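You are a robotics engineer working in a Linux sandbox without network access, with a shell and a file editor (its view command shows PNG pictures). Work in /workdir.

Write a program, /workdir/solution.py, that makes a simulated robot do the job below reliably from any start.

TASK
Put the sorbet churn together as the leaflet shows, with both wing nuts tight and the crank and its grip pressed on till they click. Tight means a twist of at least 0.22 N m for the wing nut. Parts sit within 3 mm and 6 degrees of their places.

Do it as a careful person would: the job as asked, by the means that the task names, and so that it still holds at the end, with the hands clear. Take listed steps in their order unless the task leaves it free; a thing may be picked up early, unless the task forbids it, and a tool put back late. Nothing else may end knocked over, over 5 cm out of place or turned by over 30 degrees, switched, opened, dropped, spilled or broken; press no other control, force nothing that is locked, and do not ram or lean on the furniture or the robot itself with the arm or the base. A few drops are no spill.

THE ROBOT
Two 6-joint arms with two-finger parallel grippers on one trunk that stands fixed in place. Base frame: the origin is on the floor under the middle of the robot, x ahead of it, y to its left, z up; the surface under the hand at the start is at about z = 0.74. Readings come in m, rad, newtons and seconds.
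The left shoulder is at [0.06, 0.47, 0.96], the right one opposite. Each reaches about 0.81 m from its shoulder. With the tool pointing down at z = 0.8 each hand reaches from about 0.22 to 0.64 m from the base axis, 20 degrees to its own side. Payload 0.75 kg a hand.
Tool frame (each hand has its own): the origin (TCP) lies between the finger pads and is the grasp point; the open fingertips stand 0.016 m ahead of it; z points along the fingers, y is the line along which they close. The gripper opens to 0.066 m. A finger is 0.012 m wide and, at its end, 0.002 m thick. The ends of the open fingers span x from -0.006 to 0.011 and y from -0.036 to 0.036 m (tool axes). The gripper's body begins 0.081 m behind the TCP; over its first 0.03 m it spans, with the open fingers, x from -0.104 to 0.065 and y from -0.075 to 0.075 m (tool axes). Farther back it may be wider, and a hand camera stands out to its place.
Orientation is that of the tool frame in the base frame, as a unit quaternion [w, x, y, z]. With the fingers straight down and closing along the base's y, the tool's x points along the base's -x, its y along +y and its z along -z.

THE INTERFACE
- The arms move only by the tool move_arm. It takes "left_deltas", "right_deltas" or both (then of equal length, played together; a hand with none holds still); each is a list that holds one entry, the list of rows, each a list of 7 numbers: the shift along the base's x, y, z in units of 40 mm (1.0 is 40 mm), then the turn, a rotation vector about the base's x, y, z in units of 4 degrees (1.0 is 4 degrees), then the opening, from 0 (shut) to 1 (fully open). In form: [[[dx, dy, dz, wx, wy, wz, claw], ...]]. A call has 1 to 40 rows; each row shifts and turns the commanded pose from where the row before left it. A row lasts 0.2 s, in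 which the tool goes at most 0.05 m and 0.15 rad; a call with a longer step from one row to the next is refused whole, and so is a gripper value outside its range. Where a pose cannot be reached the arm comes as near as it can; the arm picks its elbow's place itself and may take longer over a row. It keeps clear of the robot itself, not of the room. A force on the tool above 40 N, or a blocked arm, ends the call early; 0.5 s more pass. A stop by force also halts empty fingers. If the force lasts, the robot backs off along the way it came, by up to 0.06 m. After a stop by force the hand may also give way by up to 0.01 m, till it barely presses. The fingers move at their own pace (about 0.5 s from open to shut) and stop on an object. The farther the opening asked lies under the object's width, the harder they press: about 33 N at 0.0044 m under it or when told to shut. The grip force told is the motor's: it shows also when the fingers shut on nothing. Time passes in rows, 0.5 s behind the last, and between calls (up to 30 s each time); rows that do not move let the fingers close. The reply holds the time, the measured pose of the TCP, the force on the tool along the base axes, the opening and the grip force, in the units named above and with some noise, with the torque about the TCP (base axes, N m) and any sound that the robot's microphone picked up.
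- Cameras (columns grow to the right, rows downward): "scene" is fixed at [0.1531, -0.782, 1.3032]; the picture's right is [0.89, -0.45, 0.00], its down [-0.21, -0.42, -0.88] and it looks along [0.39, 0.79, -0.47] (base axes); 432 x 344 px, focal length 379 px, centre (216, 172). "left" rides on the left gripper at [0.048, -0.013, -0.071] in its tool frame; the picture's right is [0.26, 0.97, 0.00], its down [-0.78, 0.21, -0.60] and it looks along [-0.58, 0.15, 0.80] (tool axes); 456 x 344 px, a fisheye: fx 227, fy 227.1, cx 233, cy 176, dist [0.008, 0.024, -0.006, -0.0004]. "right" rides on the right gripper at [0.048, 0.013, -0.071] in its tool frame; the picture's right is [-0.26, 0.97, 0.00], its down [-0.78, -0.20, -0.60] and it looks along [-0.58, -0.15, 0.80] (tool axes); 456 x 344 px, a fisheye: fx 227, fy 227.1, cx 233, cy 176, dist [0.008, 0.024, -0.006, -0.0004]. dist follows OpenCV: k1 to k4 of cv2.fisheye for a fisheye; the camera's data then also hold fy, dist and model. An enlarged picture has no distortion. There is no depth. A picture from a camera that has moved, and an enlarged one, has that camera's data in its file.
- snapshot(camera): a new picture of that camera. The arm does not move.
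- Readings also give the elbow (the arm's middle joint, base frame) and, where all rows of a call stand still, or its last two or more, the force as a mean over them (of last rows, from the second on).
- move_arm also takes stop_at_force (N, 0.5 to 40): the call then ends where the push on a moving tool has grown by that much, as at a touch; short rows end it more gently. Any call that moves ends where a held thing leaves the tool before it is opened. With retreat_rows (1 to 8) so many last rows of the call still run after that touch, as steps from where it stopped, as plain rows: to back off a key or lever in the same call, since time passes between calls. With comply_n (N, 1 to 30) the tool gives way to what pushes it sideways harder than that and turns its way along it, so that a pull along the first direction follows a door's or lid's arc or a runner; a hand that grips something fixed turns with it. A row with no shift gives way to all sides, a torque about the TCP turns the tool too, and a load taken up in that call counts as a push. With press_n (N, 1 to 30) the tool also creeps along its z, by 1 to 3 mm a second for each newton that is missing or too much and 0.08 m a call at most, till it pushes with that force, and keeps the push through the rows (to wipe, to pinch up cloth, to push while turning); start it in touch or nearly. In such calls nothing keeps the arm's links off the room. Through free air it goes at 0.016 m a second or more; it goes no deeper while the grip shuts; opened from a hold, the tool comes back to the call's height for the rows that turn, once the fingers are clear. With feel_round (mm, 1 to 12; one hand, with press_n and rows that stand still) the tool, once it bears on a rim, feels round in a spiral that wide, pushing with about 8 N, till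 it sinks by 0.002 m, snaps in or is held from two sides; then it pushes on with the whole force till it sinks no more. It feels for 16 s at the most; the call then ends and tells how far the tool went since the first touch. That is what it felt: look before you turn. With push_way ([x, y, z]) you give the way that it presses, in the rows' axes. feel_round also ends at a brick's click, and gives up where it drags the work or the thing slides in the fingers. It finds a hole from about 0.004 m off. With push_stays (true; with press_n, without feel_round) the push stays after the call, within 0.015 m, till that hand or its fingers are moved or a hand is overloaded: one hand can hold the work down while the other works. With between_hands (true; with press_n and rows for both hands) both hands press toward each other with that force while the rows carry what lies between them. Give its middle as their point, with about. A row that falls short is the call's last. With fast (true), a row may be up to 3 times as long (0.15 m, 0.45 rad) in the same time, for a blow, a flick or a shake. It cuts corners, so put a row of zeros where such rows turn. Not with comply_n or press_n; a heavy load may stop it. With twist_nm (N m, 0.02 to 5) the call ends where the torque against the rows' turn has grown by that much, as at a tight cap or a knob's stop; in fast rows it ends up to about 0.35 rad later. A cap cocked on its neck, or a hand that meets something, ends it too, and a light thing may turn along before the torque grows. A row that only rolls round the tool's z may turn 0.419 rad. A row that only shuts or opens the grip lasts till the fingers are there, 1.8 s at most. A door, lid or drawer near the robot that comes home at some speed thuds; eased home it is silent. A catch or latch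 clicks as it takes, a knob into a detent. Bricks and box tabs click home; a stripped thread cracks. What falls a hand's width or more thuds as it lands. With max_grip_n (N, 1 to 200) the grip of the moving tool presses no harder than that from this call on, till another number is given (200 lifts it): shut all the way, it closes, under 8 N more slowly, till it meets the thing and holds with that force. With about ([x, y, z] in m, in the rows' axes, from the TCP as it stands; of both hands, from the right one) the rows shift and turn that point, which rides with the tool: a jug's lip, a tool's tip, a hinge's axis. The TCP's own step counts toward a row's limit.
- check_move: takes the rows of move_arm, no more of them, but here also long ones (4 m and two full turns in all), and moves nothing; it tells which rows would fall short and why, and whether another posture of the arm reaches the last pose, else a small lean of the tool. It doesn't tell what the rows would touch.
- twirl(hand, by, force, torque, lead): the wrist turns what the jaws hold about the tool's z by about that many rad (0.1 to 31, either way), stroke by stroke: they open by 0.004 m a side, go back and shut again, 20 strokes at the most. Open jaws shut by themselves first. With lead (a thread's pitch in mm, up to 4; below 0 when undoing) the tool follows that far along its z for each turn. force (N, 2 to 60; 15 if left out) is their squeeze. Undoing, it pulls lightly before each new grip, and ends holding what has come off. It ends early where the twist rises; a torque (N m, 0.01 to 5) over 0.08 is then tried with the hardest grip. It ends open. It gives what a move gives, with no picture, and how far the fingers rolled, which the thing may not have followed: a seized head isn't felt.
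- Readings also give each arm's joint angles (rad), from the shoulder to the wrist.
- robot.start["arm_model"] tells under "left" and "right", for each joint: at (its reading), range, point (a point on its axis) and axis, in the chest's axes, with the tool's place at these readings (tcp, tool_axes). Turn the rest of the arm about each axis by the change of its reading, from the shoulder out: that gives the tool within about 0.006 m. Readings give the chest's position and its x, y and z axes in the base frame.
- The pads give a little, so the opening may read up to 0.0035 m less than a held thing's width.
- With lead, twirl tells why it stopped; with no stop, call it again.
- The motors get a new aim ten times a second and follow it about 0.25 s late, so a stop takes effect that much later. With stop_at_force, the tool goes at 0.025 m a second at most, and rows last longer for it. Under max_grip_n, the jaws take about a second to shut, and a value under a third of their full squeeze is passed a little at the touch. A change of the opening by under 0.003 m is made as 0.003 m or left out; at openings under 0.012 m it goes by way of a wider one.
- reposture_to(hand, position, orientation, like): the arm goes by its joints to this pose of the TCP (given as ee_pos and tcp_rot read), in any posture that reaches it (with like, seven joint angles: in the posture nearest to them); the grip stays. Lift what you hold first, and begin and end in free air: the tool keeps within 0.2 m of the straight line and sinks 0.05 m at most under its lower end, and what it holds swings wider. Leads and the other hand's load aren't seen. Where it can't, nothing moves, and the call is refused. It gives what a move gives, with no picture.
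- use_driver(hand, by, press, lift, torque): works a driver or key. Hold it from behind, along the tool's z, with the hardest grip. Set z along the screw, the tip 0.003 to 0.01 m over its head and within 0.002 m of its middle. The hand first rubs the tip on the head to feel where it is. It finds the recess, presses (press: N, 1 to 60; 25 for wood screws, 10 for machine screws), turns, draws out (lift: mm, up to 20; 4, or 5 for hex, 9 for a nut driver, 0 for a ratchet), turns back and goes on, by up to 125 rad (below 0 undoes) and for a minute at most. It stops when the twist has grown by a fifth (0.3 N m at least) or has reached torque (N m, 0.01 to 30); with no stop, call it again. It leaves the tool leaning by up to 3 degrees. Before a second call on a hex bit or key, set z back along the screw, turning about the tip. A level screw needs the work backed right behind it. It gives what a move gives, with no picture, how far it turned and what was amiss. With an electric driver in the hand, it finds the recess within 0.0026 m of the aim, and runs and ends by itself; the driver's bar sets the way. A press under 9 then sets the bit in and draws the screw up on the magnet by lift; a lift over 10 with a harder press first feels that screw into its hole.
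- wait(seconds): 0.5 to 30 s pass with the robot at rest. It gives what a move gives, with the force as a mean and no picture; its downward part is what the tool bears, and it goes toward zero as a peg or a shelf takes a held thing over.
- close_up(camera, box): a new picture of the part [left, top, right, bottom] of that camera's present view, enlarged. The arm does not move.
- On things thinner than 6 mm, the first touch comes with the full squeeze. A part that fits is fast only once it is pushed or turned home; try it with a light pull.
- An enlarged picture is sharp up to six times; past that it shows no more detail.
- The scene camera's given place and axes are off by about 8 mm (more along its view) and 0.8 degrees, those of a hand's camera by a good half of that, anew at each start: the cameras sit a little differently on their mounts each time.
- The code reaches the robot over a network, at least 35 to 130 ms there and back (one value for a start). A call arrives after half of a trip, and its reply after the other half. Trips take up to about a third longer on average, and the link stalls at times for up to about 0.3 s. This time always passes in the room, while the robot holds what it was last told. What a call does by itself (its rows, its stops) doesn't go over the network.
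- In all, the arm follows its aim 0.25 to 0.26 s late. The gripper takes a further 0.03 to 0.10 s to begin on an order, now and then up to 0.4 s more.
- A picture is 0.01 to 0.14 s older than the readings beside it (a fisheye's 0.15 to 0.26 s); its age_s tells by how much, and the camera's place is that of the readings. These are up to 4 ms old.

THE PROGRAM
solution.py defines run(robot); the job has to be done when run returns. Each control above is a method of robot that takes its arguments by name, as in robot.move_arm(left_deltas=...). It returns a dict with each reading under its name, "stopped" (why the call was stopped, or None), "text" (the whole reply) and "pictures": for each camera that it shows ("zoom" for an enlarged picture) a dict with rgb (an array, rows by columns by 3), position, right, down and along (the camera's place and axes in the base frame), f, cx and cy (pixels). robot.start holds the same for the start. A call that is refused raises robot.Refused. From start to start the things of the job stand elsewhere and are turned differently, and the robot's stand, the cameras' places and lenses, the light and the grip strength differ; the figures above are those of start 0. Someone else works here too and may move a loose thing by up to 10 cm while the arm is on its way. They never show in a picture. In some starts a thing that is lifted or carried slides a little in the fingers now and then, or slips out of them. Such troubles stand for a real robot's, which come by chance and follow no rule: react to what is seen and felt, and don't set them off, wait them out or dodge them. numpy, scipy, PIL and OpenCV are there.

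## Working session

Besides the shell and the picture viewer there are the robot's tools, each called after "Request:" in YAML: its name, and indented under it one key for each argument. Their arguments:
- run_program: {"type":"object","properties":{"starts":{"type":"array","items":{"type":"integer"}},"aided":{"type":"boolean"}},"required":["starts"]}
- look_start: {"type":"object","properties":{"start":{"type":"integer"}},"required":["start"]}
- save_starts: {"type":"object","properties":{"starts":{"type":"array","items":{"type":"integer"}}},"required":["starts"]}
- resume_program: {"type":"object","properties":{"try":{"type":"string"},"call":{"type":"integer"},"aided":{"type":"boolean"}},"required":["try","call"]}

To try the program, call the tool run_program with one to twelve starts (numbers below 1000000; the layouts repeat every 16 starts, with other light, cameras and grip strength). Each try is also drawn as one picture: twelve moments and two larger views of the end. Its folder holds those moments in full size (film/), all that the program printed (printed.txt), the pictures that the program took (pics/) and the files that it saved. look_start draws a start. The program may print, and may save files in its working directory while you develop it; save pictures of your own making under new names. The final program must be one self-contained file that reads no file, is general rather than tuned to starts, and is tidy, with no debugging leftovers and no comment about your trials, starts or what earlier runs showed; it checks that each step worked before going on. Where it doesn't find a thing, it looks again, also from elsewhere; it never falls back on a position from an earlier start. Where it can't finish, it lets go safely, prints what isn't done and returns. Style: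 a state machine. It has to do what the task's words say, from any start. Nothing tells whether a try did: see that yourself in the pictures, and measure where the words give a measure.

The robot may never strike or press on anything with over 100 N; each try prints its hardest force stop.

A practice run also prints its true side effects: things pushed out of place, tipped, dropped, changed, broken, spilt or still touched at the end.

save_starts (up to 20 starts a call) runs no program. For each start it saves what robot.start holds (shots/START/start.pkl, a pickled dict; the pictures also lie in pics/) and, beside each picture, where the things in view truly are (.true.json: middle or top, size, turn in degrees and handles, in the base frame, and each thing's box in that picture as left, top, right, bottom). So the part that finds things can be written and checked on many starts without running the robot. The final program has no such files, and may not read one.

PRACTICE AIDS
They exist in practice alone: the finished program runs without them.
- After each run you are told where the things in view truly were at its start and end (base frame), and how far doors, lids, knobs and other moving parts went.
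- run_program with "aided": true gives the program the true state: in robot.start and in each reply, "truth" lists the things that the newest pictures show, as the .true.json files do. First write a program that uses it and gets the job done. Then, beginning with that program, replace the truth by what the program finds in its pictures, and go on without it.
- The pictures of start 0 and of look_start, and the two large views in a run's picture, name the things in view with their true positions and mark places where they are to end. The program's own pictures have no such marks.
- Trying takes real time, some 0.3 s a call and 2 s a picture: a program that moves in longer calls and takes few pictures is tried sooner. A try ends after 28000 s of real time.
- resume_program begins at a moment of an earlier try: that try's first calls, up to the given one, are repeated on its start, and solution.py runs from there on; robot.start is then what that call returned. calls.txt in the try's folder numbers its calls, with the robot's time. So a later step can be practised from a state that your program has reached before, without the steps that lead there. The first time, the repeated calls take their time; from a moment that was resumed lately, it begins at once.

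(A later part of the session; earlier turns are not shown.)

```bash
cd /workdir && cat src/i_job.py src/d_arm.py
```

```text
# --------------------------------------------------------------------------------------------------------- job

ORDER = ('can', 'pack', 'dasher', 'lid', 'bridge', 'bush', 'nut', 'crank', 'grip')
FASTENING = {'nut': 'screw', 'crank': 'click', 'grip': 'click'}
PATIENCE = 8


class Job:
    """The state machine. Each state is a method that returns the name of the next one."""

    def __init__(self, robot):
        self.churn, self.state, self.move = Churn(robot), 'survey', None
        self.trouble, self.mishaps, self.freed, self.turns = None, collections.Counter(), set(), 0

    @property
    def arm(self):
        return self.churn.arms[self.move.hand]

    @property
    def part(self):
        return self.move and self.move.part

    def step(self):
        try:
            self.state = getattr(self, self.state)()
        except (Trouble, ValueError) as trouble:
            print(f'{self.state}: {trouble}')
            self.trouble = trouble
            self.mishaps[self.part] += 1
            self.state = 'recover' if self.mishaps[self.part] < PATIENCE else 'finish'

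    def survey(self):
        self.churn.survey(self.churn.calibrate())
        return 'choose'

    def choose(self):
        """Picks the next step of the leaflet."""
        churn = self.churn
        churn.search()
        if not any(churn.inside(part) for part in churn.standing()) and not churn.tub_is_handy():
            return 'draw_tub'
        churn.reserved, crank = np.zeros((0, 3)), churn.named('crank')[0]
        if crank.fast and abs(churn.askew(crank)) > 3 * DEG and self.turns < 7:
            self.move = Move(0, crank, 'right', None, None, crank.pose, True)
            return 'square'
        for name in ORDER:
            parts = [part for part in churn.named(name) if not part.fitted]
            for part in parts:
                if part.fast or name not in FASTENING and churn.sits(part):
                    part.fitted = True
                    return 'choose'
                if name in FASTENING and churn.is_started(part) and (name == 'nut' or self.mishaps[part] % 3 < 2):
                    self.move = Move(0, part, 'right', None, None, part.pose, True)
                    return 'screw' if name == 'nut' else 'push_home'
            if parts:
                moves = [churn.plan(part) for part in parts]
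                if all(move.cost == np.inf for move in moves):
                    moves += [churn.plan(other, early=True) for other in churn.crowding(parts)]
                return self.begin(moves)
        return 'finish'

    def begin(self, moves):
        self.move = min(moves, key=lambda move: move.cost)
        if self.move.cost == np.inf:
            raise Lost(self.part, 'seems to lie where no hand can move it')
        return 'adjust' if self.move.is_goal and self.churn.needs_shifting(self.part) else 'pick'

    def draw_tub(self):
        """Draws the tub nearer; first moves what stands in its way, and what it would hem in."""
        churn = self.churn
        plan = churn.plan_draw()
        churn.reserve(*plan[1:])
        parts = churn.in_the_way()
        if parts:
            wide = [part for part in parts if part.name in ('can', 'lid')]
            moves = [churn.plan(part, early=True) for part in wide]
            if all(move.cost == np.inf for move in moves):
                moves += [churn.plan(part, early=True) for part in parts if part not in wide]
            return self.begin(moves)
        for part in [part for part in churn.hemmed_in() if part not in self.freed]:
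            self.freed.add(part)
            way = churn.plan(part, early=True)
            if way.cost < np.inf:
                return self.begin([way])
        churn.draw(*plan)
        return 'choose'

    def pick(self):
        arm = self.churn.use(self.move.hand, self.part.middle)
        self.churn.pick(arm, self.part, self.move.grasp, self.move.width, self.churn.lift(self.part))
        return 'insert' if self.move.is_goal else 'put_back' if self.part.has_fallen else 'set_down'

    def set_down(self):
        self.churn.set_down(self.churn.use(self.move.hand, self.move.pose[:3, 3]), self.move.pose)
        return 'choose'

    def insert(self):
        self.churn.insert(self.arm, self.churn.choose_seat(self.arm))
        return FASTENING.get(self.part.name, 'let_go')

    def adjust(self):
        self.churn.adjust(self.churn.use(self.move.hand, self.part.middle), self.part, self.move.grasp, self.move.width)
        return 'let_go'

    def screw(self):
        churn, nut = self.churn, self.part
        if self.arm.load:
            churn.start_nut(self.arm)
        churn.screw(self.arm, nut)
        nut.fast = True
        nut.put(churn.seated(nut))
        self.arm.rise(HOVER)
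        self.arm.grip(OPEN)
        churn.find_tub(self.arm)
        return 'choose'

    def click(self):
        self.part.fast = self.churn.click(self.arm)
        if not self.part.fast and not self.churn.has_caught(self.arm):
            raise Trouble(f'the {self.part.name} has missed its seat')
        return 'let_go'

    def push_home(self):
        self.part.fast = self.churn.push_home(self.part)
        if not self.part.fast:
            raise Trouble(f'the {self.part.name} does not click')
        return 'check'

    def square(self):
        self.turns += 1
        self.churn.square_crank(self.part)
        return 'check'

    def let_go(self):
        self.churn.release(self.arm)
        self.arm.grip(OPEN)
        return 'check'

    def check(self):
        self.churn.check(self.part)
        if not self.churn.sits(self.part) and not self.churn.needs_shifting(self.part):
            raise Trouble(f'the {self.part.name} is beside its place')
        return 'choose'

    def recover(self):
        """Frees the hands, and finds out where things are."""
        churn, part = self.churn, self.part
        for arm in churn.arms.values():
            if arm.load and (arm.load.part is churn.tub or arm.load.part.fast):
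                self.trouble = Lost(arm.unload())
                arm.relax()
            elif arm.load and not arm.load.fills(arm.gap):
                self.trouble = Lost(arm.unload())
            churn.back_out(arm)
        if not churn.surveyed:
            return 'survey'
        if isinstance(self.trouble, Lost):
            churn.find_again(self.trouble.part)
        elif part in churn.standing() and part.name in FASTENING and churn.inside(part):
            churn.find_again(part)
        if not (part and self.arm.load):
            return 'choose'
        churn.feel(self.arm)
        again = self.move.is_goal and self.mishaps[part] % 3 and not isinstance(self.trouble, Misgrasp)
        return 'insert' if again else 'put_back'

    def put_back(self):
        self.churn.put_back(self.churn.use(self.move.hand))
        self.churn.find_tub(self.arm)
        return 'choose'

    def finish(self):
        """Sets down what a hand still holds, takes the hands clear and tells what is not done."""
        churn = self.churn
        for arm in sorted(churn.arms.values(), key=lambda arm: not arm.load):
            if arm.load and (arm.load.part is churn.tub or arm.load.part.fast or not arm.load.fills(arm.gap)):
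                arm.unload()
            for action in (churn.back_out, churn.put_back, churn.lower, churn.park):
                try:
                    if arm.load or action in (churn.back_out, churn.park):
                        action(arm)
                except (Trouble, ValueError) as trouble:
                    print(f'finish: {trouble}')
        undone = [part.name for name in ORDER for part in churn.named(name) if not part.fitted]
        print('Not fitted: ' + ', '.join(undone) if undone else 'The churn is put together.')


def run(robot):
    job = Job(robot)
    while job.state:
        job.step()


# -------------------------------------------------------------------------------------------------------- arms

SAG = 6 * MM


class Stop(Trouble):
    """The robot has ended a move early."""


class Refusal(Trouble):
    """The robot has not begun a move."""


class Arm:
    """One arm with its gripper and camera. Its poses are true ones: the calibration is applied to all readings."""

    def __init__(self, robot, hand):
        self.robot, self.hand, self.claw, self.spread, self.at_rest, self.heard = robot, hand, 1., OPEN, False, ''
        self.note(robot.start)
        self.aim, self.lead, self.slop, self.load = self.read, np.zeros(6), np.ones(6), None
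        self.first_picture = robot.start['pictures'][hand]
        self.calibration = Calibration(hand, inv(self.read) @ camera_pose(self.first_picture))
        self.gain = white_balance(self.first_picture)

    def note(self, reply):
        self.read = frame(Rotation.from_quat(np.roll(reply[self.hand + '_tcp_rot'], -1)).as_matrix(),
                          reply[self.hand + '_ee_pos'])
        self.gap, self.force = reply[self.hand + '_finger_gap'], np.array(reply[self.hand + '_wrist_force'])
        self.heard += reply['text'].partition('heard:')[2].partition('\n')[0]
        return reply

    @property
    def clicked(self):
        """Whether something was heard to click home, and not to pop off again."""
        return max(self.heard.rfind('snap'), self.heard.rfind('click')) > self.heard.rfind('pop')

    @property
    def q(self):
        return inverse(self.hand, self.read) + self.calibration.errors[:6]

    @property
    def tool(self):
        return self.calibration.true(self.read)

    def wrist(self, tool=None):
        """How far the wrist is rolled about the tool's z: now, or at other poses."""
        return SIDE[self.hand] * inverse(self.hand, self.tool if tool is None else tool)[..., 5]

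    def reading(self, q):
        """What the tool's pose reads at true joint angles."""
        return forward(self.hand, q - self.calibration.errors[:6])

    def backlash(self, q):
        """How far each joint's aim has to lead it before its friction lets it move; slop is learnt in short moves."""
        reach = ELBOW[0] * np.cos(q[1]) + ELBOW[1] * np.sin(q[1]) + FOREARM * np.sin(q[1] + q[2])
        return np.array([.15, 1.8 * max(reach, .1), .37, .14, .19, .13]) * DEG * self.slop

    def play(self, aims, longest=.14, **options):
        """Commands one aim after the other, in rows that turn by `longest` rad at the most; returns the last reply."""
        steps = offset(np.concatenate([[self.aim], aims[:-1]]), aims)
        shares = 1 + np.maximum(norm(steps[:, :3]) / .047, norm(steps[:, 3:]) / longest).astype(int)
        steps = np.repeat(steps / shares[:, None], shares, 0) / ([.04] * 3 + [4 * DEG] * 3)
        rows, self.at_rest = np.c_[steps, np.full(len(steps), self.claw)].round(5).tolist(), False
        for k in range(0, len(rows), 40):
            try:
                reply = self.note(self.robot.move_arm(**{self.hand + '_deltas': [rows[k:k + 40]]}, **options))
            except self.robot.Refused as refusal:
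                raise Refusal(f'a move was refused: {refusal}')
            self.aim = self.read
            if 'would meet' in reply['text']:
                self.lead = np.zeros(6)
                raise Stop(f'the {self.hand} arm would meet the robot')
            if reply['stopped']:
                break
        else:
            self.aim = self.read if 'out of reach' in reply['text'] else aims[-1]
        if self.load and not self.load.fills(self.gap):
            raise Trouble(f'the {self.load.part.name} has slipped out of the fingers')
        if reply['stopped'] and not options:
            self.lead = np.zeros(6)
            raise Stop(f'the {self.hand} arm stopped: {reply["stopped"]}')
        return reply

    def follow(self, path, speed, **options):
        """Runs smoothly along joint angles that lie close together, at up to `speed` m a second.

        The aim leads each joint by its backlash, and keeps whatever bias it has besides.
        """
        poses = self.reading(path)
        steps = offset(poses[:-1], poses[1:])
        length = np.r_[0, np.cumsum(np.maximum(norm(steps[:, :3]), .3 * norm(steps[:, 3:])) + 1e-9)]
        rows = int(length[-1] / (.2 * speed)) + 1
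        pace = np.minimum(1, np.minimum(np.arange(1, rows + 3), np.arange(rows + 2, 0, -1)) / 3) if rows > 2 else np.ones(rows)
        done = np.cumsum(pace) / pace.sum()
        marks = np.transpose([np.interp(np.r_[0, done] * length[-1], length, column) for column in path.T])
        bias, aims = offset(self.reading(path[0] + self.lead), self.aim), []
        for before, q in zip(marks, marks[1:]):
            self.lead = np.clip(self.lead + 4 * (q - before), *both(self.backlash(q)))
            aims.append(nudged(self.reading(q + self.lead), bias))
        return self.play(np.array(aims), **options)

    def line(self, pose, speed=.08, **options):
        """Shifts the aim by the straight way from where the tool is to pose."""
        start = self.tool
        way = offset(start, pose)
        path = inverse(self.hand, np.array([nudged(start, k * way) for k in np.linspace(0, 1, 12)]))
        if not within(path[-1], -.12):
            raise Trouble(f'the {self.hand} arm does not reach')
        before = self.lead
        reply = self.follow(path, speed, **options)
        wanted, moved, play = path[-1] - path[0], self.q - path[0], self.backlash(self.q)
        if norm(way[:3]) < .012 and self.force[2] < 8 and not options:
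            excess = (moved - wanted) * np.sign(wanted) * (abs(self.lead - before) > play)
            self.slop = np.clip(self.slop * np.clip(1 - .25 * excess / play, .75, 1.1), .3, 1.3)
        lead = np.where(abs(moved) < .15 * DEG, self.lead + wanted - moved, np.sign(moved))
        self.lead = np.clip(np.where(abs(path - path[0]).max(0) > .5 * DEG, self.lead, lead), *both(self.backlash(self.q)))
        return reply

    def miss(self, pose, point=(0, 0, 0)):
        """The step from the tool's pose to `pose`, told at a point of the tool."""
        return offset(self.tool @ shift(*point), pose @ shift(*point))

    def reach(self, pose):
        """Goes straight to a pose, where nothing should be in the way."""
        self.line(pose)
        if self.force[2] > 12 and self.miss(pose)[2] < -4.5 * MM:
            raise Trouble(f'something is in the way of the {self.hand} hand')

    def settle(self, pose, point=(0, 0, 0), close=.5 * MM):
        """Corrects till a point of the tool is close to where it lies at pose; each try asks a little less.

        A tool that bears on something just over that pose stays at that height.
        """
        for allowed in close * np.arange(1, 3, .2):
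            over = -self.miss(pose, point)[2]
            if self.force[2] > 10 and 0 < over < 4 * MM:
                pose = raised(pose, over + .5 * MM)
            miss = self.miss(pose, point)
            if norm(miss[:2]) < allowed and abs(miss[2]) < max(2 * MM, allowed) and norm(miss[3:]) < 18 * allowed:
                break
            self.reach(pose)

    def is_free(self):
        """Notes that nothing touches the arm, which tells where its aim lies."""
        self.aim = frame(self.aim[:3, :3], self.reading(self.q + self.lead)[:3, 3] + UP * SAG)

    def rise(self, height):
        """Goes straight up, as far as the arm can."""
        poses = raised(self.tool, np.linspace(0, height, 12))
        reached = int(np.cumprod(within(inverse(self.hand, poses[1:]), -.1)).sum())
        for allowed in (0, 12 * MM):
            if reached and self.miss(poses[reached])[2] > allowed:
                self.line(poses[reached])

    def relax(self):
        """Brings the aim back to the tool, so that the arm no longer pushes."""
        self.lead = np.zeros(6)
        self.play(frame(self.aim[:3, :3], np.linspace(self.aim[:3, 3], self.read[:3, 3] + UP * SAG, 6)))

    def press(self, force, **options):
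        """Pushes straight down with that force."""
        return self.play(np.array([self.aim] * 5), press_n=force, push_way=[0, 0, -1], **options)

    def ease(self):
        """Lifts the aim after a press, till the arm no longer pushes."""
        for _ in range(8):
            if self.force[2] > 5:
                self.play(np.array([raised(self.aim, (self.force[2] + 3) * .4 * MM)] * 2))
        self.is_free()

    def roll(self, angle, step=.41, **options):
        """Turns the wrist alone, by `step` rad a row at the most."""
        aims = self.aim @ turn('z', np.linspace(0, angle, int(abs(angle) / step) + 2)[1:])
        try:
            return self.play(aims, .415, **options)
        except Refusal:
            return self.play(aims, **options)

    def spin(self, angle):
        """Rolls the free hand. If it tips in half a turn, that tells how the aim's axis really lies."""
        axis = self.read[:3, 2]
        self.roll(angle)
        if abs(abs(angle) - np.pi) < .8:
            self.aim = nudged(self.aim, np.r_[0, 0, 0, np.cross(axis, self.read[:3, 2]) / 2])

    def grip(self, gap):
        self.claw = min(gap / OPEN, 1.)
        self.play(np.array([self.aim]))

    def unload(self):
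        """Notes that the held part stays where it is now, and returns it."""
        load, self.load = self.load, None
        load.part.put(self.tool @ load.pose)
        return load.part

    def look(self, points=None):
        """A picture of the whole view, or enlarged round the points."""
        if not self.at_rest:
            self.note(self.robot.wait(seconds=.5))
            self.at_rest = True
        if points is None:
            return self.posed(self.robot.snapshot(camera=self.hand)['pictures'][self.hand])
        view = self.posed(self.first_picture)
        uv = view.project(points)
        uv = uv[view.shows(points)]
        if not len(uv) or np.ptp(uv, axis=0).max() > 210:
            return self.look()
        half = max(38, np.ptp(uv, axis=0).max() * .55 + 8)
        middle = np.clip((uv.min(0) + uv.max(0)) / 2, half, view.size - half)
        corners = [int(v) for v in np.r_[middle - half, middle + half]]
        return self.posed(self.robot.close_up(camera=self.hand, box=corners)['pictures']['zoom'])

    def posed(self, data):
        return self.repose(Picture(data, self.gain), self.read, self.gap)

    def repose(self, picture, read, gap):
        tool = self.calibration.true(read)
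        picture.pose, picture.fingers, picture.taken = tool @ self.calibration.mount, fingers(tool, gap), (read, gap)
        return picture
```

```bash
cd /workdir && cat src/c_vision.py; cat src/g_hands.py
```

```text
# ---------------------------------------------------------------------------------------------------- pictures

TABLE_TINT = np.array([.88, 1.02, 1.1])


def remap(image, uv):
    return cv2.remap(image, uv.astype(np.float32), None, cv2.INTER_LINEAR, borderMode=cv2.BORDER_REPLICATE)


def camera_pose(data):
    return frame(Rotation.from_matrix(np.transpose([data['right'], data['down'], data['along']])).as_matrix(), data['position'])


def white_balance(data):
    """The gains that give the table, which fills most of the view ahead, its usual tint."""
    picture = Picture(data, 1)
    picture.pose = camera_pose(data)
    uv = picture.project(np.array(list(itertools.product(np.arange(.36, .7, .01), np.arange(-.42, .42, .01), [TABLE]))))
    colours = remap(picture.rgb, uv[picture.inside(uv)][None])[0].astype(float)
    colours = colours[(colours.max(1) > 70) & (colours.max(1) < 250)]
    tints, tint = colours / colours.mean(1, keepdims=True), TABLE_TINT
    for spread in (.3, .1, .1, .1):
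        tint = np.median(np.r_[[tint], tints[norm(tints - tint) < spread]], 0)
    return TABLE_TINT / tint


class Picture:
    """One picture of a hand camera: its pose, that pose's covariance (slack) and the fingers in its view."""

    def __init__(self, data, gain):
        self.rgb = np.clip(data['rgb'] * gain, 0, 255).astype(np.uint8)
        self.f, self.lens = data['f'], data.get('dist')
        self.centre = np.array([data['cx'], data['cy']]) - .5
        self.size = np.array(self.rgb.shape[1::-1])
        self.smooth = cv2.GaussianBlur(np.sqrt(self.rgb.astype(np.float32) * 255 + 400), (0, 0), .8)
        h, s, v = np.moveaxis(cv2.cvtColor(cv2.GaussianBlur(self.rgb, (0, 0), .7), cv2.COLOR_RGB2HSV), 2, 0)
        self.colours = np.array([(h > 94) & (h < 116) & (s > 100) & (v > 40), (h > 50) & (h < 90) & (s > 75) & (v > 20),
                                 ((h < 6) | (h > 170)) & (s > 90) & (v > 40), (h > 19) & (h < 40) & (s > 40) & (v > 50),
                                 (h > 5) & (h < 21) & (s > 60) & (v > 25), (s < 50) & (v > 130), s < 90, v < 85])
        self.pose, self.fingers, self.slack = np.eye(4), [], 1e-12 * np.eye(6)

    @property
    def eye(self):
        return self.pose[:3, 3]

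    def anchor(self, pose, fit):
        """Corrects the camera's pose by the fit of a thing that is known to stand at pose."""
        change = pose @ inv(fit.pose)
        self.pose, self.fingers = change @ self.pose, [(shape, change @ finger) for shape, finger in self.fingers]
        self.slack = carried(fit.covariance, self.eye - pose[:3, 3])

    def project(self, points):
        c = (points - self.eye) @ self.pose[:3, :3]
        if self.lens is None:
            return self.centre + self.f * c[..., :2] / np.maximum(c[..., 2:], 1e-4)
        angle = slant(c)
        angle = angle * np.polyval(np.r_[self.lens[::-1], 1], np.minimum(angle ** 2, 3))
        return self.centre + self.f * unit(c[..., :2]) * angle[..., None]

    def inside(self, uv, margin=3):
        shown = np.all((uv > margin) & (uv < self.size - 1 - margin), -1)
        return shown if self.lens is None else shown & (norm(uv - self.centre) < 1.03 * self.f)

    def shows(self, points, others=()):
        """Which points lie in the picture, hidden neither by the fingers nor by other things."""
        shown = self.inside(self.project(points))
        for things, grow in ((self.fingers, 1.2 * MM), (others, .3 * MM)):
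            for shape, pose in things:
                shown[shown] = ~shape.hides(pose, self.eye, points[shown], grow)
        return shown

    def has(self, colour, points):
        """Which of the points are seen in a colour."""
        uv = self.project(points)
        u, v = np.moveaxis(np.clip(uv.round().astype(int), 0, self.size - 1), -1, 0)
        return self.colours[COLOURS.index(colour), v, u] & self.inside(uv)

    def outline(self, shape, pose, others=(), most=500):
        """The shape's visible edge points: places, pixels, normals in the picture, colours and edge numbers."""
        eye = move(inv(pose), self.eye)
        own, direction, colour, edge = shape.edges(eye)
        points = move(pose, own)
        uv = self.project(points)
        along = (self.project(points + 1e-4 * direction @ pose[:3, :3].T) - uv) * 1e4
        k = np.flatnonzero(self.inside(uv) & (norm(along) * norm(points - self.eye) > .2 * self.f))
        cell = (uv[k] // 4).astype(int)
        k = np.sort(k[np.unique((edge[k] * 1000 + cell[:, 0]) * 1000 + cell[:, 1], return_index=True)[1]])
        k = k[shape.strike(eye, own[k])[0] == 1]
        k = k[::1 + len(k) // most]
        k = k[self.shows(points[k], others)]
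        return points[k], uv[k], unit(along[k])[:, ::-1] * (1, -1), colour[k], edge[k]

    def peaks(self, uv, normal, colour, reach):
        """Offsets and strengths of the picture's best edges along each normal, next to the right colour."""
        steps = np.arange(-reach - 3, reach + 4)
        line = uv[:, None] + steps[:, None] * normal[:, None]
        sides = [remap(self.smooth, line + k * normal[:, None, ::-1] * (1, -1)) for k in (-1.5, 0, 1.5)]
        mean = sum(sides) / 3
        rise = norm(mean[:, 3:-1] - mean[:, 1:-3]) / 2
        before, here, after = rise[:, :-2], rise[:, 1:-1], rise[:, 2:]
        across = norm(sides[2] - sides[0])[:, 3:-3] / 3
        clean = np.maximum(here - 1.5 * across - .7, 0) * ((here > before) & (here >= after))
        at = np.clip(line.round().astype(int), 0, self.size - 1)
        match = self.colours[colour[:, None], at[..., 1], at[..., 0]]
        strength = clean / (clean + 5) * (.1 + .9 * (match[:, :-6] | match[:, 3:-3] | match[:, 6:]))
        where = steps[3:-3] + np.clip(.5 * (before - after) / np.minimum(before - 2 * here + after, -1e-6), -1, 1)
        best = np.argsort(-strength, 1)[:, :6]
        return np.take_along_axis(where, best, 1), np.take_along_axis(strength, best, 1)


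def carried(covariance, way):
    """The covariance of a pose, told at a point that lies `way` from where it was told."""
    A = np.eye(6)
    A[:3, 3:] = np.cross(np.eye(3), way).T
    return A @ covariance @ A.T


def doubt(pose, spread, about=None):
    """The covariance of a pose that may be off by spread (three mm, three degrees) in the axes of a frame."""
    about = frame(p=pose[:3, 3]) if about is None else about
    A = np.kron(np.eye(2), about[:3, :3]) * np.multiply(spread, [MM] * 3 + [DEG] * 3)
    return carried(A @ A.T, pose[:3, 3] - about[:3, 3])


class Fit:
    """A shape's pose drawn onto the edges of pictures, from a guess with a covariance and from coarse to fine.

    Each picture may see the shape a little apart from that pose, as far as its slack allows.
    """

    def __init__(self, shape, guess, covariance, pictures, others=(), coarse=3 * MM, fine=.25 * MM):
        self.pose, self.quality = guess, 0.
        prior = np.linalg.inv(block_diag(covariance, *[carried(p.slack, guess[:3, 3] - p.eye) for p in pictures]))
        apart, information = np.zeros((len(pictures), 6)), 0
        shares = np.c_[np.ones(len(pictures)), np.eye(len(pictures))]
        for blur in np.geomspace(coarse, fine, 2 + int(np.log2(coarse / fine))):
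            rows = [(np.kron(shares[k], J), *rest) for k, picture in enumerate(pictures)
                    for J, *rest in self.rows(picture, shape, nudged(self.pose, apart[k]), others, blur)]
            if not rows:
                self.quality = 0.
                break
            J, where, strength, sigma, noise = (np.concatenate(column) for column in zip(*rows))
            step, back = np.zeros(len(prior)), prior @ np.r_[offset(self.pose, guess), -apart.ravel()]
            for _ in range(5):
                near = strength * np.exp(-.5 * ((where - (J @ step)[:, None]) / sigma[:, None]) ** 2)
                total = near.sum(1) + 1e-12
                trust = total / (total + .3)
                weighted = J.T * trust / noise
                information = weighted @ J
                step = np.linalg.solve(information + prior, weighted @ ((near * where).sum(1) / total) + back)
            self.pose, self.quality = nudged(self.pose, step[:6]), trust.sum() / max(len(trust), 50)
            apart += step[6:].reshape(-1, 6)
        self.covariance = np.linalg.inv(information + prior)[:6, :6]

    @staticmethod
    def rows(picture, shape, pose, others, blur):
        points, uv, normal, colour, edge = picture.outline(shape, pose, others)
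        if len(points) < 8:
            return []
        scale = picture.f / norm(points - picture.eye)
        sigma = np.clip(blur * scale, .9, 30)
        slope = np.array([((picture.project(points + 1e-5 * e) - uv) * normal).sum(1) * 1e5 for e in np.eye(3)]).T
        noise = sigma ** 2 + np.minimum(np.bincount(edge)[edge], 30) * ((.12 * MM * scale) ** 2 + .02)
        return [(np.c_[slope, np.cross(points - pose[:3, 3], slope)],
                 *picture.peaks(uv, normal, colour, int(2.5 * np.median(sigma)) + 2), sigma, noise)]


# ------------------------------------------------------------------------------------------------------ search

class Chart:
    """Pictures laid out as top views of a piece of the table at any height, to slide templates over."""
    STEP, LEVEL, COARSE = 2 * MM, 6 * MM, 4

    def __init__(self, pictures, low, high):
        self.pictures, self.layers, self.looks = pictures, {}, {}
        self.low = np.array(low, float)
        self.cells = np.ceil((high - self.low) / self.STEP / self.COARSE).astype(int) * self.COARSE
        axes = [self.low[k] + self.STEP * (np.arange(0, self.cells[k], self.COARSE) + (self.COARSE - 1) / 2) for k in range(2)]
        self.grid = np.stack(np.meshgrid(*axes, [TABLE], indexing='ij'), -1).reshape(len(axes[0]), -1, 3)

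    def views(self, level):
        """Each picture with the pixels of the cells at a level, and how much it counts there."""
        points = self.grid + UP * level * self.LEVEL
        if level not in self.looks:
            self.looks[level] = [p.shows(points.reshape(-1, 3)).reshape(points.shape[:2]) for p in self.pictures]
        for picture, shown in zip(self.pictures, self.looks[level]):
            if shown.any():
                steep = np.maximum(unit(picture.eye - points)[..., 2], 0) ** 2
                weight = cv2.erode(np.float32(shown * steep), np.ones((2, 2)))
                yield picture, *(cv2.resize(np.float32(a), self.cells[::-1]) for a in (picture.project(points), weight))

    def layer(self, level, channel):
        """The pictures' mean at a level: of a colour, or of the edges (channels -1, -2: their doubled angle)."""
        if (level, channel) not in self.layers:
            channels = (channel,) if channel >= 0 else (-1, -2)
            total, weights = np.zeros((len(channels), *self.cells), np.float32), np.full(self.cells, .05, np.float32)
            for picture, uv, weight in self.views(level):
                if channel >= 0:
                    total += weight * remap(np.float32(picture.colours[channel]), uv)
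                else:
                    view = cv2.GaussianBlur(remap(picture.smooth, uv), (0, 0), .6)
                    gx, gy = (cv2.Sobel(view, -1, k, 1 - k) / 8 for k in range(2))
                    xx, yy, xy = (cv2.transform(a * b, np.ones((1, 3))) for a, b in ((gx, gx), (gy, gy), (gx, gy)))
                    total += np.array([xx - yy, 2 * xy]) * weight / (xx + yy + 40)
                weights += weight
            for c, values in zip(channels, total / weights):
                self.layers[level, c] = values
        return self.layers[level, channel]

    def template(self, shape, rest):
        """Points of a resting shape that show from above: level edges with their normals, and colours."""
        eye = move(inv(rest), UP * 9)
        own, direction, _, _ = shape.edges(eye)
        points, direction = move(rest, own), direction @ rest[:3, :3].T
        k = np.flatnonzero((shape.strike(eye, own)[0] == 1) & (abs(direction[:, 2]) < .5))
        k = k[np.argsort(-points[k, 2].round(3), kind='stable')]
        angle = heading(direction) + np.pi / 2
        cells = np.c_[points[k, :2] // (1.2 * self.STEP), np.round(2 * angle[k] / np.pi) % 2]
        k = np.sort(k[np.unique(cells, axis=0, return_index=True)[1]])
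        k = k[::1 + len(k) // 90]
        tops, colours = shape.from_above(rest, shape.radius / 14)
        bright = np.flatnonzero(colours < COLOURS.index('metal'))
        bright = bright[::1 + len(bright) // 40]
        return points[k], angle[k], tops[bright], colours[bright]

    def match(self, cells, yaw, edges, normals, tops, colours):
        """How well a template, turned by yaw, fits at each of the cells (flat indices)."""
        def under(points):
            steps = (move(turn('z', yaw), points) / (self.STEP, self.STEP, self.LEVEL)).round().astype(int)
            return [(level, cells + (i * self.cells[1] + j)) for i, j, level in steps]

        score = sum(np.float32(w) * self.layer(level, channel).take(at, mode='clip')
                    for (level, at), a in zip(under(edges), 2 * (normals + yaw))
                    for channel, w in ((-1, np.cos(a)), (-2, np.sin(a)))) / len(edges)
        if len(tops):
            shares = (self.layer(level, c).take(at, mode='clip') for (level, at), c in zip(under(tops), colours))
            score = (score + .2) * (.2 + .8 * sum(shares) / len(tops))
        return score

    def places(self):
        return self.low + self.STEP * np.moveaxis(np.indices(self.cells), 0, -1)

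    def find(self, shape, rest, yaws, count, allowed=True):
        """The best places of a resting shape, as (score, pose)."""
        template = self.template(shape, rest)
        sparse = [column[::1 + len(column) // n] for column, n in zip(template, (14, 14, 8, 8))]
        lattice = np.flatnonzero((np.indices(self.cells) % 2 == 0).all(0) & allowed)
        around = (np.arange(-1, 2)[:, None] * self.cells[1] + np.arange(-1, 2)).ravel()
        best, turned, found = np.full(self.cells, -9, np.float32), np.zeros(self.cells, np.float32), []
        for yaw in yaws if len(lattice) else ():
            likely = lattice[np.argsort(-self.match(lattice, yaw, *sparse))[:600]]
            cells = np.unique(likely[:, None] + around).clip(0, best.size - 1)
            score = self.match(cells, yaw, *template)
            better = score > best.flat[cells]
            best.flat[cells[better]], turned.flat[cells[better]] = score[better], yaw
        while len(found) < count and best.max() > 0:
            cell = np.unravel_index(best.argmax(), best.shape)
            found.append((best[cell], shift(*self.low + self.STEP * np.array(cell), TABLE) @ turn('z', turned[cell]) @ rest))
            cv2.circle(best, (int(cell[1]), int(cell[0])), int(min(.6 * shape.radius, .025) / self.STEP), -9, -1)
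        return found

    def front(self, nearest):
        """Where the table begins: the last long straight edge between the robot and the nearest thing on it."""
        x, y = np.moveaxis(self.places(), -1, 0)
< truncated lines 267-308 >
...libration.SPREAD)
        return nudged(tub, np.array([x[0], x[1], 0, 0, 0, 10 * x[2]]) * MM)

    def misfit(x):
        pose = apply(x)
        return np.concatenate([(whiten @ offset(seen, inv(arm.true(read) @ arm.mount) @ pose)[..., None]).ravel()
                               for arm, (read, seen, whiten) in stacked.items()] + [x[3:]])

    start = np.concatenate([np.zeros(3)] + [arm.errors / Calibration.SPREAD for arm in stacked])
    return apply(least_squares(misfit, start, loss='soft_l1', f_scale=2, max_nfev=12).x)


# ---------------------------------------------------------------------------------------------------- handling

NEARLY, IN_HAND = (4, 4, 1.5, .5, .5, 5), (1.5, 1, 1.5, 2, 4, 3)
SWINGS = sorted(range(-35, 36, 5), key=abs)
AXLE, SPARE = .07, 14 * MM


class Load:
    """A part in a hand: its pose in the tool's frame and its width between the fingers."""

    def __init__(self, part, pose, width):
        self.part, self.pose, self.width = part, pose, width

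    def fills(self, gap):
        return max(self.width - 4.5 * MM, .5 * MM) < gap < self.width + 2.5 * MM

    def swung(self, degrees):
        """The poses that the part has if it pivots between the finger pads."""
        return shift(z=.012) @ turn('y', np.array(degrees) * DEG) @ shift(z=-.012) @ self.pose

    def guesses(self, tool, swings):
        """Two rounds of poses that the part may have; one that hangs by a round shaft may also have twisted."""
        twists = turn('z', np.array((0, -11, 11) if self.part.hangs else (0,)) * DEG)
        poses = (tool @ self.swung(swings))[:, None] @ twists
        return poses[0], poses[1:].reshape(-1, 4, 4)


class Handler(Bench):
    """Picks parts up, sets them down and draws the tub over the table."""

    def __init__(self, robot):
        super().__init__(robot)
        self.reserved = np.zeros((0, 3))

    def measure(self, part, rounds, spread, pictures, about=None, least=None):
        """The pose of a part in pictures, or None. The guesses are tried round by round, till one fits well."""
        fits, least = [], LEAST_QUALITY[part.name] if least is None else least
        for guesses in rounds:
            fits += [Fit(part.shape, guess, doubt(guess, spread, about), pictures, self.others(part)) for guess in guesses]
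            best = max(fits, key=lambda fit: fit.quality)
            if best.quality > least + .1:
                break
        return best.pose if best.quality > least else None

    def sight(self, arm, part, spread=NEARLY, spins=()):
        """Measures a standing part with one camera. A part that has been hard to take may show less clearly."""
        picture = arm.look(move(part.pose, part.shape.points) + self.rng.uniform(-.01, .01, part.shape.points.shape))
        pose = self.measure(part, ([part.pose], part.pose @ turn('z', np.array(spins) * DEG)), spread, [picture],
                            least=LEAST_QUALITY[part.name] - .035 * min(len(part.failed[1:]), 3))
        if pose is None:
            raise Lost(part)
        part.put(pose)

    def take(self, arm, part, grasp, width):
        """Shuts the fingers on a part, after a last look at it."""
        arm.spread = width + OPENING
        arm.claw = min(arm.spread / OPEN, 1.)
        self.travel(arm, inverse(arm.hand, backed(part.pose @ grasp, HOVER)))
        part.failed.append((arm.hand, part.pose @ grasp))
        self.sight(arm, part)
        tool = part.pose @ grasp
        tool = nudged(tool, np.r_[0, 0, 0, np.cross(tool[:3, 1], unit(tool[:3, 1] * (1, 1, 0)))])
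        tool = raised(tool, max(part.skin[:, 2].min() + 2 * MM - move(tool, FINGER_POINTS)[:, 2].min(), 0))
        for height in (.035, .018, .007):
            arm.reach(raised(tool, height))
        arm.settle(tool, close=.9 * MM)
        if norm(arm.miss(tool)[:3] * (1, 1, .7)) > 4 * MM:
            raise Trouble(f'the fingers did not get to the {part.name}')
        if arm.force[2] > 10:
            arm.ease()
        arm.grip(0)
        uncentred = offset(np.eye(4), inv(arm.tool) @ tool) * (1, 0, 1, 0, 1, 0)
        load = Load(part, nudged(np.eye(4), uncentred) @ inv(tool) @ part.pose, width)
        if not load.fills(arm.gap):
            raise Trouble(f'the fingers did not get the {part.name}') if len(part.failed) % 2 else Lost(part)
        part.failed.pop()
        arm.load = load

    def pick(self, arm, part, grasp, width, lift):
        self.take(arm, part, grasp, width)
        arm.rise(lift)
        if part.hangs:
            self.dangle(arm)
        self.feel(arm)

    @staticmethod
    def dangle(arm):
        """Slackens the grip by degrees, so that the part swings nearly upright, and tightens it again."""
        for squeeze in (18, 12, 8, 6, 4, 200):
            arm.play(np.array([arm.aim] * 5), max_grip_n=squeeze)
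        arm.load.pose = max(arm.load.swung(range(-180, 180)), key=lambda pose: (arm.tool @ pose)[2, 2])

    def feel(self, arm):
        """Measures how a part sits in the fingers, with that hand's camera."""
        load, tool = arm.load, arm.tool
        picture = arm.look(move(tool @ load.swung((-10, 10)), load.part.shape.points).reshape(-1, 3))
        pose = self.measure(load.part, load.guesses(tool, SWINGS), IN_HAND, [picture], tool @ shift(z=.012))
        if pose is not None:
            load.pose = inv(tool) @ pose

    def release(self, arm):
        """Opens the fingers and lifts them off."""
        arm.unload()
        arm.grip(arm.spread)
        arm.rise(HOVER)

    def set_down(self, arm, pose):
        part = arm.load.part
        self.travel(arm, inverse(arm.hand, raised(pose @ inv(arm.load.pose), HOVER)))
        self.feel(arm)
        tool = pose @ inv(arm.load.pose)
        for height in (.025, .007):
            arm.reach(raised(tool, height))
        arm.line(raised(tool, -3 * MM))
        self.release(arm)
        part.put(pose)
        self.sight(arm, part)

    def put_back(self, arm):
        """Sets the held part down wherever the hand can."""
        load = arm.load
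        places, waste = self.stops(load.part)
        poses = (places[:, None] @ load.part.kind.alike).reshape(-1, 4, 4)
        costs = self.room().cost(arm.hand, poses @ inv(load.pose), load.width + OPENING, HOVER)
        if costs.min(initial=np.inf) == np.inf:
            raise Trouble(f'there is no place to set the {load.part.name} down')
        self.set_down(arm, poses[(costs + np.repeat(waste, len(load.part.kind.alike))).argmin()])

    def lower(self, arm):
        """Lowers the held part straight down till it bears on something, and lets go."""
        for _ in range(5):
            arm.press(3)
        self.release(arm)

    def stops(self, part):
        """Free places on the table for a part, and a cost for each that favours leaving wide spaces whole."""
        empty = self.bare & (self.room(part).heights < TABLE + MM) & (self.from_reserved(part) > .012)
        free = cv2.distanceTransform(np.uint8(empty), cv2.DIST_L2, 5) * Room.STEP
        reach = np.min([norm(Room.PLACES - shoulder[:2]) for shoulder in SHOULDER.values()], 0)
        poses = []
        for rest in part.kind.usual + [np.eye(4)] * (part.name == 'grip'):
            outline = thinned(move(rest, part.shape.points) * (1, 1, 0), .008)
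            cells = (free > np.ptp(outline, axis=0)[:2].min() / 2 + SPARE) & (reach > .27) & (reach < .68)
            spots = shift(*Room.PLACES[::2, ::2][cells[::2, ::2]].T, TABLE)
            for yaw in np.arange(0, 2 * np.pi if len(part.kind.yaws(rest)) > 1 else .1, np.pi / 6):
                fitting = spots[free.flat[Room.cell(move(spots @ turn('z', yaw), outline))].min(-1) > SPARE]
                while len(fitting):
                    spot = fitting[(free + .05 * reach).flat[Room.cell(fitting[:, :2, 3])].argmin()]
                    poses.append(spot @ turn('z', yaw) @ rest)
                    fitting = fitting[norm((fitting - spot)[:, :2, 3]) > .07]
        poses = np.array(poses).reshape(-1, 4, 4)
        return poses, 8 * np.minimum(free.flat[Room.cell(move(poses, part.shape.middle))], .1)

    # ---- the tub

    def tub_goal(self):
        """Where both arms reach into the tub, and the right hand stands upright over both studs."""
        x = max(self.front + .095, .38)
        reach = min(.5 + (x - .38) / 2, .53)
        way = np.array([x - SHOULDER['right'][0], 0])
        way[1] = np.sqrt(reach ** 2 - way[0] ** 2)
        now = heading(self.tub.pose[:, 0])
        return shift(*SHOULDER['right'][:2] + way, TABLE) @ turn('z', now + wrap(heading(way) + np.pi / 2 - now, np.pi))

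    def tub_is_handy(self):
        studs = move(self.tub.pose, STUDS)
        miss = offset(self.tub.pose, self.tub_goal())
        return norm(studs[:, :2] - SHOULDER['right'][:2]).max() < .547 and norm(miss[:2]) < .025 and miss[0] < .015

    def ghosts(self, slack=.012):
        """The tub's skin at the places round its goal where it may come to stand."""
        skin = move(self.tub_goal() @ inv(self.tub.pose), self.tub.skin)
        return [skin + (x, y, 0) for x, y in itertools.product(both(slack), repeat=2)]

    def hemmed_in(self):
        """The parts that no hand could take once the tub stands at its goal."""
        room = Room(self.arms, self.ground, self.ghosts())
        return [part for part in self.standing(self.tub)
                if grasp_costs(room, part.kind, part.pose[None], HOVER)[0].min() == np.inf]

    def tub_way(self, grip, goal):
        """The poses by which the tub, led by a point of its rim, comes to its goal: it trails like a cart."""
        axle = shift(*-AXLE * unit(grip[:2])) @ turn('z', heading(grip))
        start, end = self.tub.pose @ axle, goal @ axle
        way, first = end[:2, 3] - start[:2, 3], heading(start[:, 0])
        course = first + wrap(heading(way) - first) if norm(way) > .012 else first
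        marks = np.array([(*start[:2, 3], first), (*start[:2, 3], course), (*end[:2, 3], course),
                          (*end[:2, 3], course + wrap(heading(end[:, 0]) - course))])
        length = np.r_[0, np.cumsum(norm(np.diff(marks, axis=0) * (1, 1, .16)) + 1e-9)]
        x, y, yaw = (np.interp(np.linspace(0, length[-1], 40), length, column) for column in marks.T)
        return shift(x, y, TABLE) @ turn('z', yaw) @ inv(axle), length[-1] / 39

    def plan_draw(self):
        """The hand, the grasp and the tub's poses of the pull that brings it nearest to its goal."""
        tub, goal, plans = self.tub, self.tub_goal(), []
        room = Room(self.arms, self.ground, [tub.skin])
        grasps = (tub.kind.alike[:, None] @ tub.kind.grasps).reshape(-1, 4, 4)
        for hand in HANDS:
            costs = room.cost(hand, tub.pose @ grasps, tub.kind.widths[0] + OPENING, HOVER)
            for grasp, cost in zip(grasps[costs < np.inf], costs[costs < np.inf]):
                poses, step = self.tub_way(grasp[:3, 3], goal)
                q = inverse(hand, poses @ grasp)
                good = within(q, .08) & (q[:, 4] > .3) & within(inverse(hand, raised(poses @ grasp, HOVER)), .03)
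                done = int(np.cumprod(good & (abs(np.diff(q, axis=0, prepend=q[:1])).max(1) < .2)).sum())
                if done > 3:
                    left = norm(offset(poses[done - 1], goal) * (1, 1, 1, 0, 0, .1))
                    stretch = max(1.2 - q[:done, 2].min(), 0)
                    plans.append((left + .35 * step * done + .004 * cost + .12 * stretch, hand, grasp, poses[:done]))
        if not plans:
            raise Trouble('no hand can draw the tub')
        return min(plans, key=lambda plan: plan[0])[1:]

    def reserve(self, grasp, poses):
        """Notes the space that the tub and the hand that draws it pass through."""
        goal = self.tub_goal()
        sweep = np.r_[poses, [nudged(poses[-1], k * offset(poses[-1], goal)) for k in np.linspace(0, 1, 20)]]
        tub = thinned(move(inv(self.tub.pose), self.tub.skin), 6 * MM)
        tub[:, 2] = np.where(norm(tub[:, :2]) < .1, 0, .095)
        tools = np.r_[poses @ grasp, backed(poses[[0, -1]] @ grasp, HOVER)]
        self.reserved = np.r_[move(sweep, tub).reshape(-1, 3), move(tools, hand_points(.03)).reshape(-1, 3)]

    def from_reserved(self, part):
        """How far each cell lies from the reserved space, as far as that is low enough to matter to a part."""
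        outside = np.ones(Room.CELLS, np.uint8)
        outside.flat[Room.cell(self.reserved[self.reserved[:, 2] < part.skin[:, 2].max() + .015])] = 0
        return cv2.distanceTransform(outside, cv2.DIST_L2, 5) * Room.STEP

    def in_the_way(self):
        return [part for part in self.standing(self.tub)
                if not part.fitted and self.from_reserved(part).flat[Room.cell(part.skin)].min() < SPARE]

    def crowding(self, parts):
        """Reserves the space round some parts, and returns the others that stand in it."""
        self.reserved = np.concatenate([part.middle * (1, 1, 0) + lattice(both(50), both(50), (0, 0), 4) for part in parts])
        return [part for part in self.in_the_way() if part not in parts]

    def draw(self, hand, grasp, poses):
        """Draws the tub along in short steps, lifting a little so that it does not tip."""
        arm, tub = self.use(hand), self.tub
        self.take(arm, tub, grasp, tub.kind.widths[0])
        marks, lift, stops = list(poses @ grasp), .016, 0
        for _ in range(110):
            step = arm.miss(marks[0]) * (1, 1, 0, 0, 0, 1)
            length = norm(step * (1, 1, 1, .1, .1, .1))
            if length < (.014 if len(marks) > 1 else .006):
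                marks.pop(0)
            else:
                try:
                    arm.line(raised(arm.tool, lift) if lift else nudged(arm.tool, step * min(1, .014 / length)), .033)
                    lift = 0
                except Stop:
                    lift, stops = .016 + SAG, stops + 1
            if not marks or stops > 4:
                break
        arm.relax()
        self.release(arm)
        tub.put(flat(tub.pose))
        self.find_tub(arm)

    def find_tub(self, arm):
        """Measures the tub anew; what stands in it has gone along."""
        (built, whole), before = self.built(), self.tub.pose
        riders = [part for part in self.standing() if part in built or self.inside(part)]
        for distance, x, y in ((.32, -.4, -.4), (.42, -.1, -.7), (.36, -.7, -.1)):
            self.aim(arm, move(before, whole.middle), distance, np.array([x, y * SIDE[arm.hand], 1]))
            if arm.claw < 1 and not arm.load:
                arm.grip(OPEN)
            picture = arm.look()
            pose = self.spot_tub(whole, picture, ON_TABLE)
            if pose is not None:
                fit = Fit(whole, pose, doubt(pose, ON_TABLE), [picture, arm.look(move(pose, whole.points))], self.others(*built))
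                if fit.quality > LEAST_QUALITY['tub']:
                    for part in riders:
                        part.put(fit.pose @ inv(before) @ part.pose)
                    return
        raise Lost(self.tub)
```

```bash
cd /workdir && cat dev/off.py; cat dev/hook.py | head -120; ls runs | tail -15; ls runs/052_start96 | head; ls runs/052_start96 | wc -l
```

```text
# offline: load checkpoints
import pickle,sys,os
exec(open('/workdir/dev/prog.py').read())
np.set_printoptions(precision=1, suppress=True, linewidth=200)
def fmt(v): return np.r_[v[:3]/MM,v[3:]/DEG]
class _U(pickle.Unpickler):
    def persistent_load(s,k): return None if k=='robot' else KINDS[k[1:]] if k[0]=='K' else SHAPES.get(k[1:],FINGER) if k[0]=='S' else globals()[k[1:]]
def ck(t,n): return _U(open(f'/workdir/runs/{t}/ck/{n}.pkl','rb')).load()
def top(chart):
    tot=0;w=1e-3
    for p,uv,we in chart.views(0): tot=tot+remap(p.rgb,uv)*we[...,None];w=w+we
    return (tot/w[...,None]).astype(np.uint8)
def dump(t,n):
    name,guess,cov,pose,ps,others,a,k=pickle.load(open(f'/workdir/runs/{t}/fits/{n:03d}.pkl','rb'))
    pics=[]
    for rgb,f,lens,centre,P,fing,*rest in ps:
        p=Picture(dict(rgb=rgb,f=f,dist=lens,cx=centre[0]+.5,cy=centre[1]+.5),1);p.pose=P
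        p.fingers=[(BODY if i==4 else FINGER,m) for i,m in enumerate(fing)]
        if rest: p.slack=rest[0]
        pics.append(p)
    return name,guess,cov,pose,pics,[(SHAPES[n],m) for n,m in others]
def draw(pic,items,scale=1,others=()):
    im=cv2.resize(pic.rgb,None,fx=scale,fy=scale,interpolation=cv2.INTER_CUBIC)
    for i,(s,M) in enumerate(items):
        for u in (pic.outline(s,M,[a for j,a in enumerate(items) if j!=i]+list(others),3000)[1]+.5)*scale-.5: cv2.circle(im,(int(u[0]*16),int(u[1]*16)),10,(255,0,255),-1,cv2.LINE_AA,4)
    return im
def sheet(ims,cols=3,f='/workdir/v/a.png'):
    h,w=max(i.shape[0] for i in ims),max(i.shape[1] for i in ims)
    ims=[cv2.copyMakeBorder(i,0,h-i.shape[0],0,w-i.shape[1],0) for i in ims];ims+=[ims[0]*0]*(-len(ims)%cols)
    cv2.imwrite(f,np.vstack([np.hstack(ims[i:i+cols]) for i in range(0,len(ims),cols)])[...,::-1])
_l0=Lost.__init__
Lost.__init__=lambda s,p,*a: Trouble.__init__(s,p) if isinstance(p,str) else _l0(s,p,*a)
# ---- development harness
import pickle as _pk, os as _os, sys as _sys, time as _time
np.set_printoptions(precision=1, suppress=True, linewidth=200)
class Tap:
    def __init__(s, rb):
        s.rb=rb; s.n=0; s.start=rb.start; s.Refused=rb.Refused; s.truth=rb.start.get('truth'); s.log=open('log.txt','a',buffering=1); s.r=rb.start
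    def __getattr__(s, name):
        def call(**kw):
            s.n+=1
            r=getattr(s.rb,name)(**kw)
            if r.get('truth'): s.truth=r['truth']
            if 'clock' in r and 'left_ee_pos' in r:
                s.r=r
                extra=[l for l in r['text'].split('\n') if l and not l.startswith(('left_','right_','chest','clock','left joint','right joint'))]
                h=kw.get('hand') or ('left' if 'left_deltas' in kw else 'right')
                o={k:v for k,v in kw.items() if 'deltas' not in k}
                if name!='wait' or extra:
                    rows=np.array(kw.get(h+'_deltas',[[[0]*7]])[0])
                    L(f"#{s.n} t{r['clock']:.0f} {name[:4]} {h[0]} {o or ''} n{len(rows)} d{rows[:,:3].sum(0)*40} p{np.array(r[h+'_ee_pos'])*1e3} F{r[h+'_wrist_force']} T{r[h+'_wrist_torque'][2]} q{r[h+'_joint angles'][-1]:.2f} gap{r[h+'_finger_gap']*1e3:.1f} {[e[:260] for e in extra] or ''}")
            return r
        return call
def L(*a): print(*a,file=_tap.log)
def fmt(v): return np.r_[v[:3]/MM,v[3:]/DEG]
_fit0=Fit.__init__;_nfit=[0]
def _fit(s,shape,guess,cov,pictures,others=(),*a,**k):
    _fit0(s,shape,guess,cov,pictures,others,*a,**k)
    name=[n for n,v in SHAPES.items() if v is shape];name=name[0] if name else 'whole';_nfit[0]+=1
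    L(f"  fit{_nfit[0]} #{_tap.n} {name} q{s.quality:.2f} d{fmt(offset(guess,s.pose))} sd{fmt(np.sqrt(np.diag(s.covariance)))} at{s.pose[:3,3]/MM} y{heading(s.pose[:,0])/DEG:.1f}")
    ims=[]
    for p in pictures[:2]:
        im=p.rgb.copy()
        for u in p.outline(shape,s.pose,others)[1]: cv2.circle(im,(int(u[0]*16),int(u[1]*16)),10,(255,0,255),-1,cv2.LINE_AA,4)
        ims.append(cv2.copyMakeBorder(im,0,max(0,456-im.shape[0]),0,0,0)[:456])
    if ims: cv2.imwrite(f'fits/{_nfit[0]:03d}_{name}.jpg',np.hstack(ims)[...,::-1])
    if DUMP and name not in('tub','whole'):
        _pk.dump((name,guess,cov,s.pose,[(p.rgb,p.f,p.lens,p.centre,p.pose,[m for _,m in p.fingers],p.slack) for p in pictures],[([n for n,v in SHAPES.items() if v is a][0],b) for a,b in others],a,k),open(f'fits/{_nfit[0]:03d}.pkl','wb'))
Fit.__init__=_fit;DUMP=1
class _P(_pk.Pickler):
    def persistent_id(s,o):
        if o is _tap: return 'robot'
        if isinstance(o,Kind): return 'K'+o.name
        if isinstance(o,Shape): return 'S'+([n for n,v in SHAPES.items() if v is o]+['finger'])[0]
        if isinstance(o,type) and o.__module__==__name__: return 'C'+o.__name__
class _U(_pk.Unpickler):
    def persistent_load(s,k): return _tap if k=='robot' else KINDS[k[1:]] if k[0]=='K' else SHAPES.get(k[1:],FINGER) if k[0]=='S' else globals()[k[1:]]
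def checkpoint(job,tag):
    _P(open(f'ck/{_tap.n}.pkl','wb'),2).dump(job);L(f'== {tag} #{_tap.n} cpu{_time.process_time():.0f}')
def begin(robot):
    global _tap
    for d in('fits','ck'): _os.makedirs(d,exist_ok=True)
    _tap=Tap(robot)
    if robot.start['clock']>0:
        t,n=open('/workdir/resume.txt').read().split();_tap.n=int(n)
        return _tap,_U(open(f'/workdir/runs/{t}/ck/{n}.pkl','rb')).load()
    return _tap,None
TN={'churn tub':'tub','churn can':'can','cold pack':'pack','dasher':'dasher','can lid':'lid','churn bridge':'bridge','brass bush':'bush','wing nut':'nut','crank':'crank','crank grip':'grip'}
def truths(name=None): return [(TN[t['name']],t['centre'],t['yaw'],t['tilt']) for t in _tap.truth or [] if t['name'] in TN and name in(None,TN[t['name']])]
def showmap(b,name='map.png'):
    r=b.room();im=np.dstack([np.clip((r.heights-TABLE)*900,0,255)]*3).astype(np.uint8);im[b.bare&(r.heights<TABLE+.001)]=(0,90,0)
    cv2.imwrite(name,im[60:290,60:420][::-1,::-1])

_line0=Arm.line
def _line(s,pose,*a,**k):
    q0=s.q;l0=s.lead.copy();r=_line0(s,pose,*a,**k)
    L(f"     miss{fmt(s.miss(pose))} want{(inverse(s.hand,pose)-q0)[:3]/DEG} got{(s.q-q0)[:3]/DEG} lead{l0[:3]/DEG}>{s.lead[:3]/DEG}");return r
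Arm.line=_line
_l0=Lost.__init__
Lost.__init__=lambda s,p,*a: Trouble.__init__(s,p) if isinstance(p,str) else _l0(s,p,*a)

_chk=Churn.check;CLOSE=0
def _check(s,part):
    if part.name=='pack' and CLOSE:
        keep=part.pose
        try:
            part.put(upright(keep));p=s.measure(part,s.likely(part),(2,2,2,.05,.05,3),s.views(move(keep,part.shape.points),part,keep))
            if p is not None: part.put(p);L(f"  CLOSE miss{fmt(s.miss(part))}")
        except Trouble: pass
        part.put(keep)
    _chk(s,part);t=sorted(truths(part.name),key=lambda t:norm(t[1]-part.middle))[:1]
    L(f"  CHECK {part.name} miss{fmt(s.miss(part))} mid{part.middle/MM} tub{s.tub.pose[:2,3]/MM} y{heading(s.tub.pose[:,0])/DEG:.1f} truth{t}{truths('tub')}")
Churn.check=_check
_st=Job.step
def _step(s):
    t,st=s.trouble,s.state;_st(s)
    if s.trouble is not t:
        L('  TROUBLE',st,s.trouble)
        if not isinstance(s.trouble,Trouble):
            import traceback;L(''.join(traceback.format_exception(s.trouble)))
Job.step=_step
Part.tries=0
051_start85
051_start86
051_start87
052_start88
052_start89
052_start90
052_start91
052_start92
052_start93
052_start94
052_start95
052_start96
052_start97
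052_start98
052_start99
calls.txt
ck
film
film.png
fits
log.txt
map.png
pics
printed.txt
solution.py
10
```

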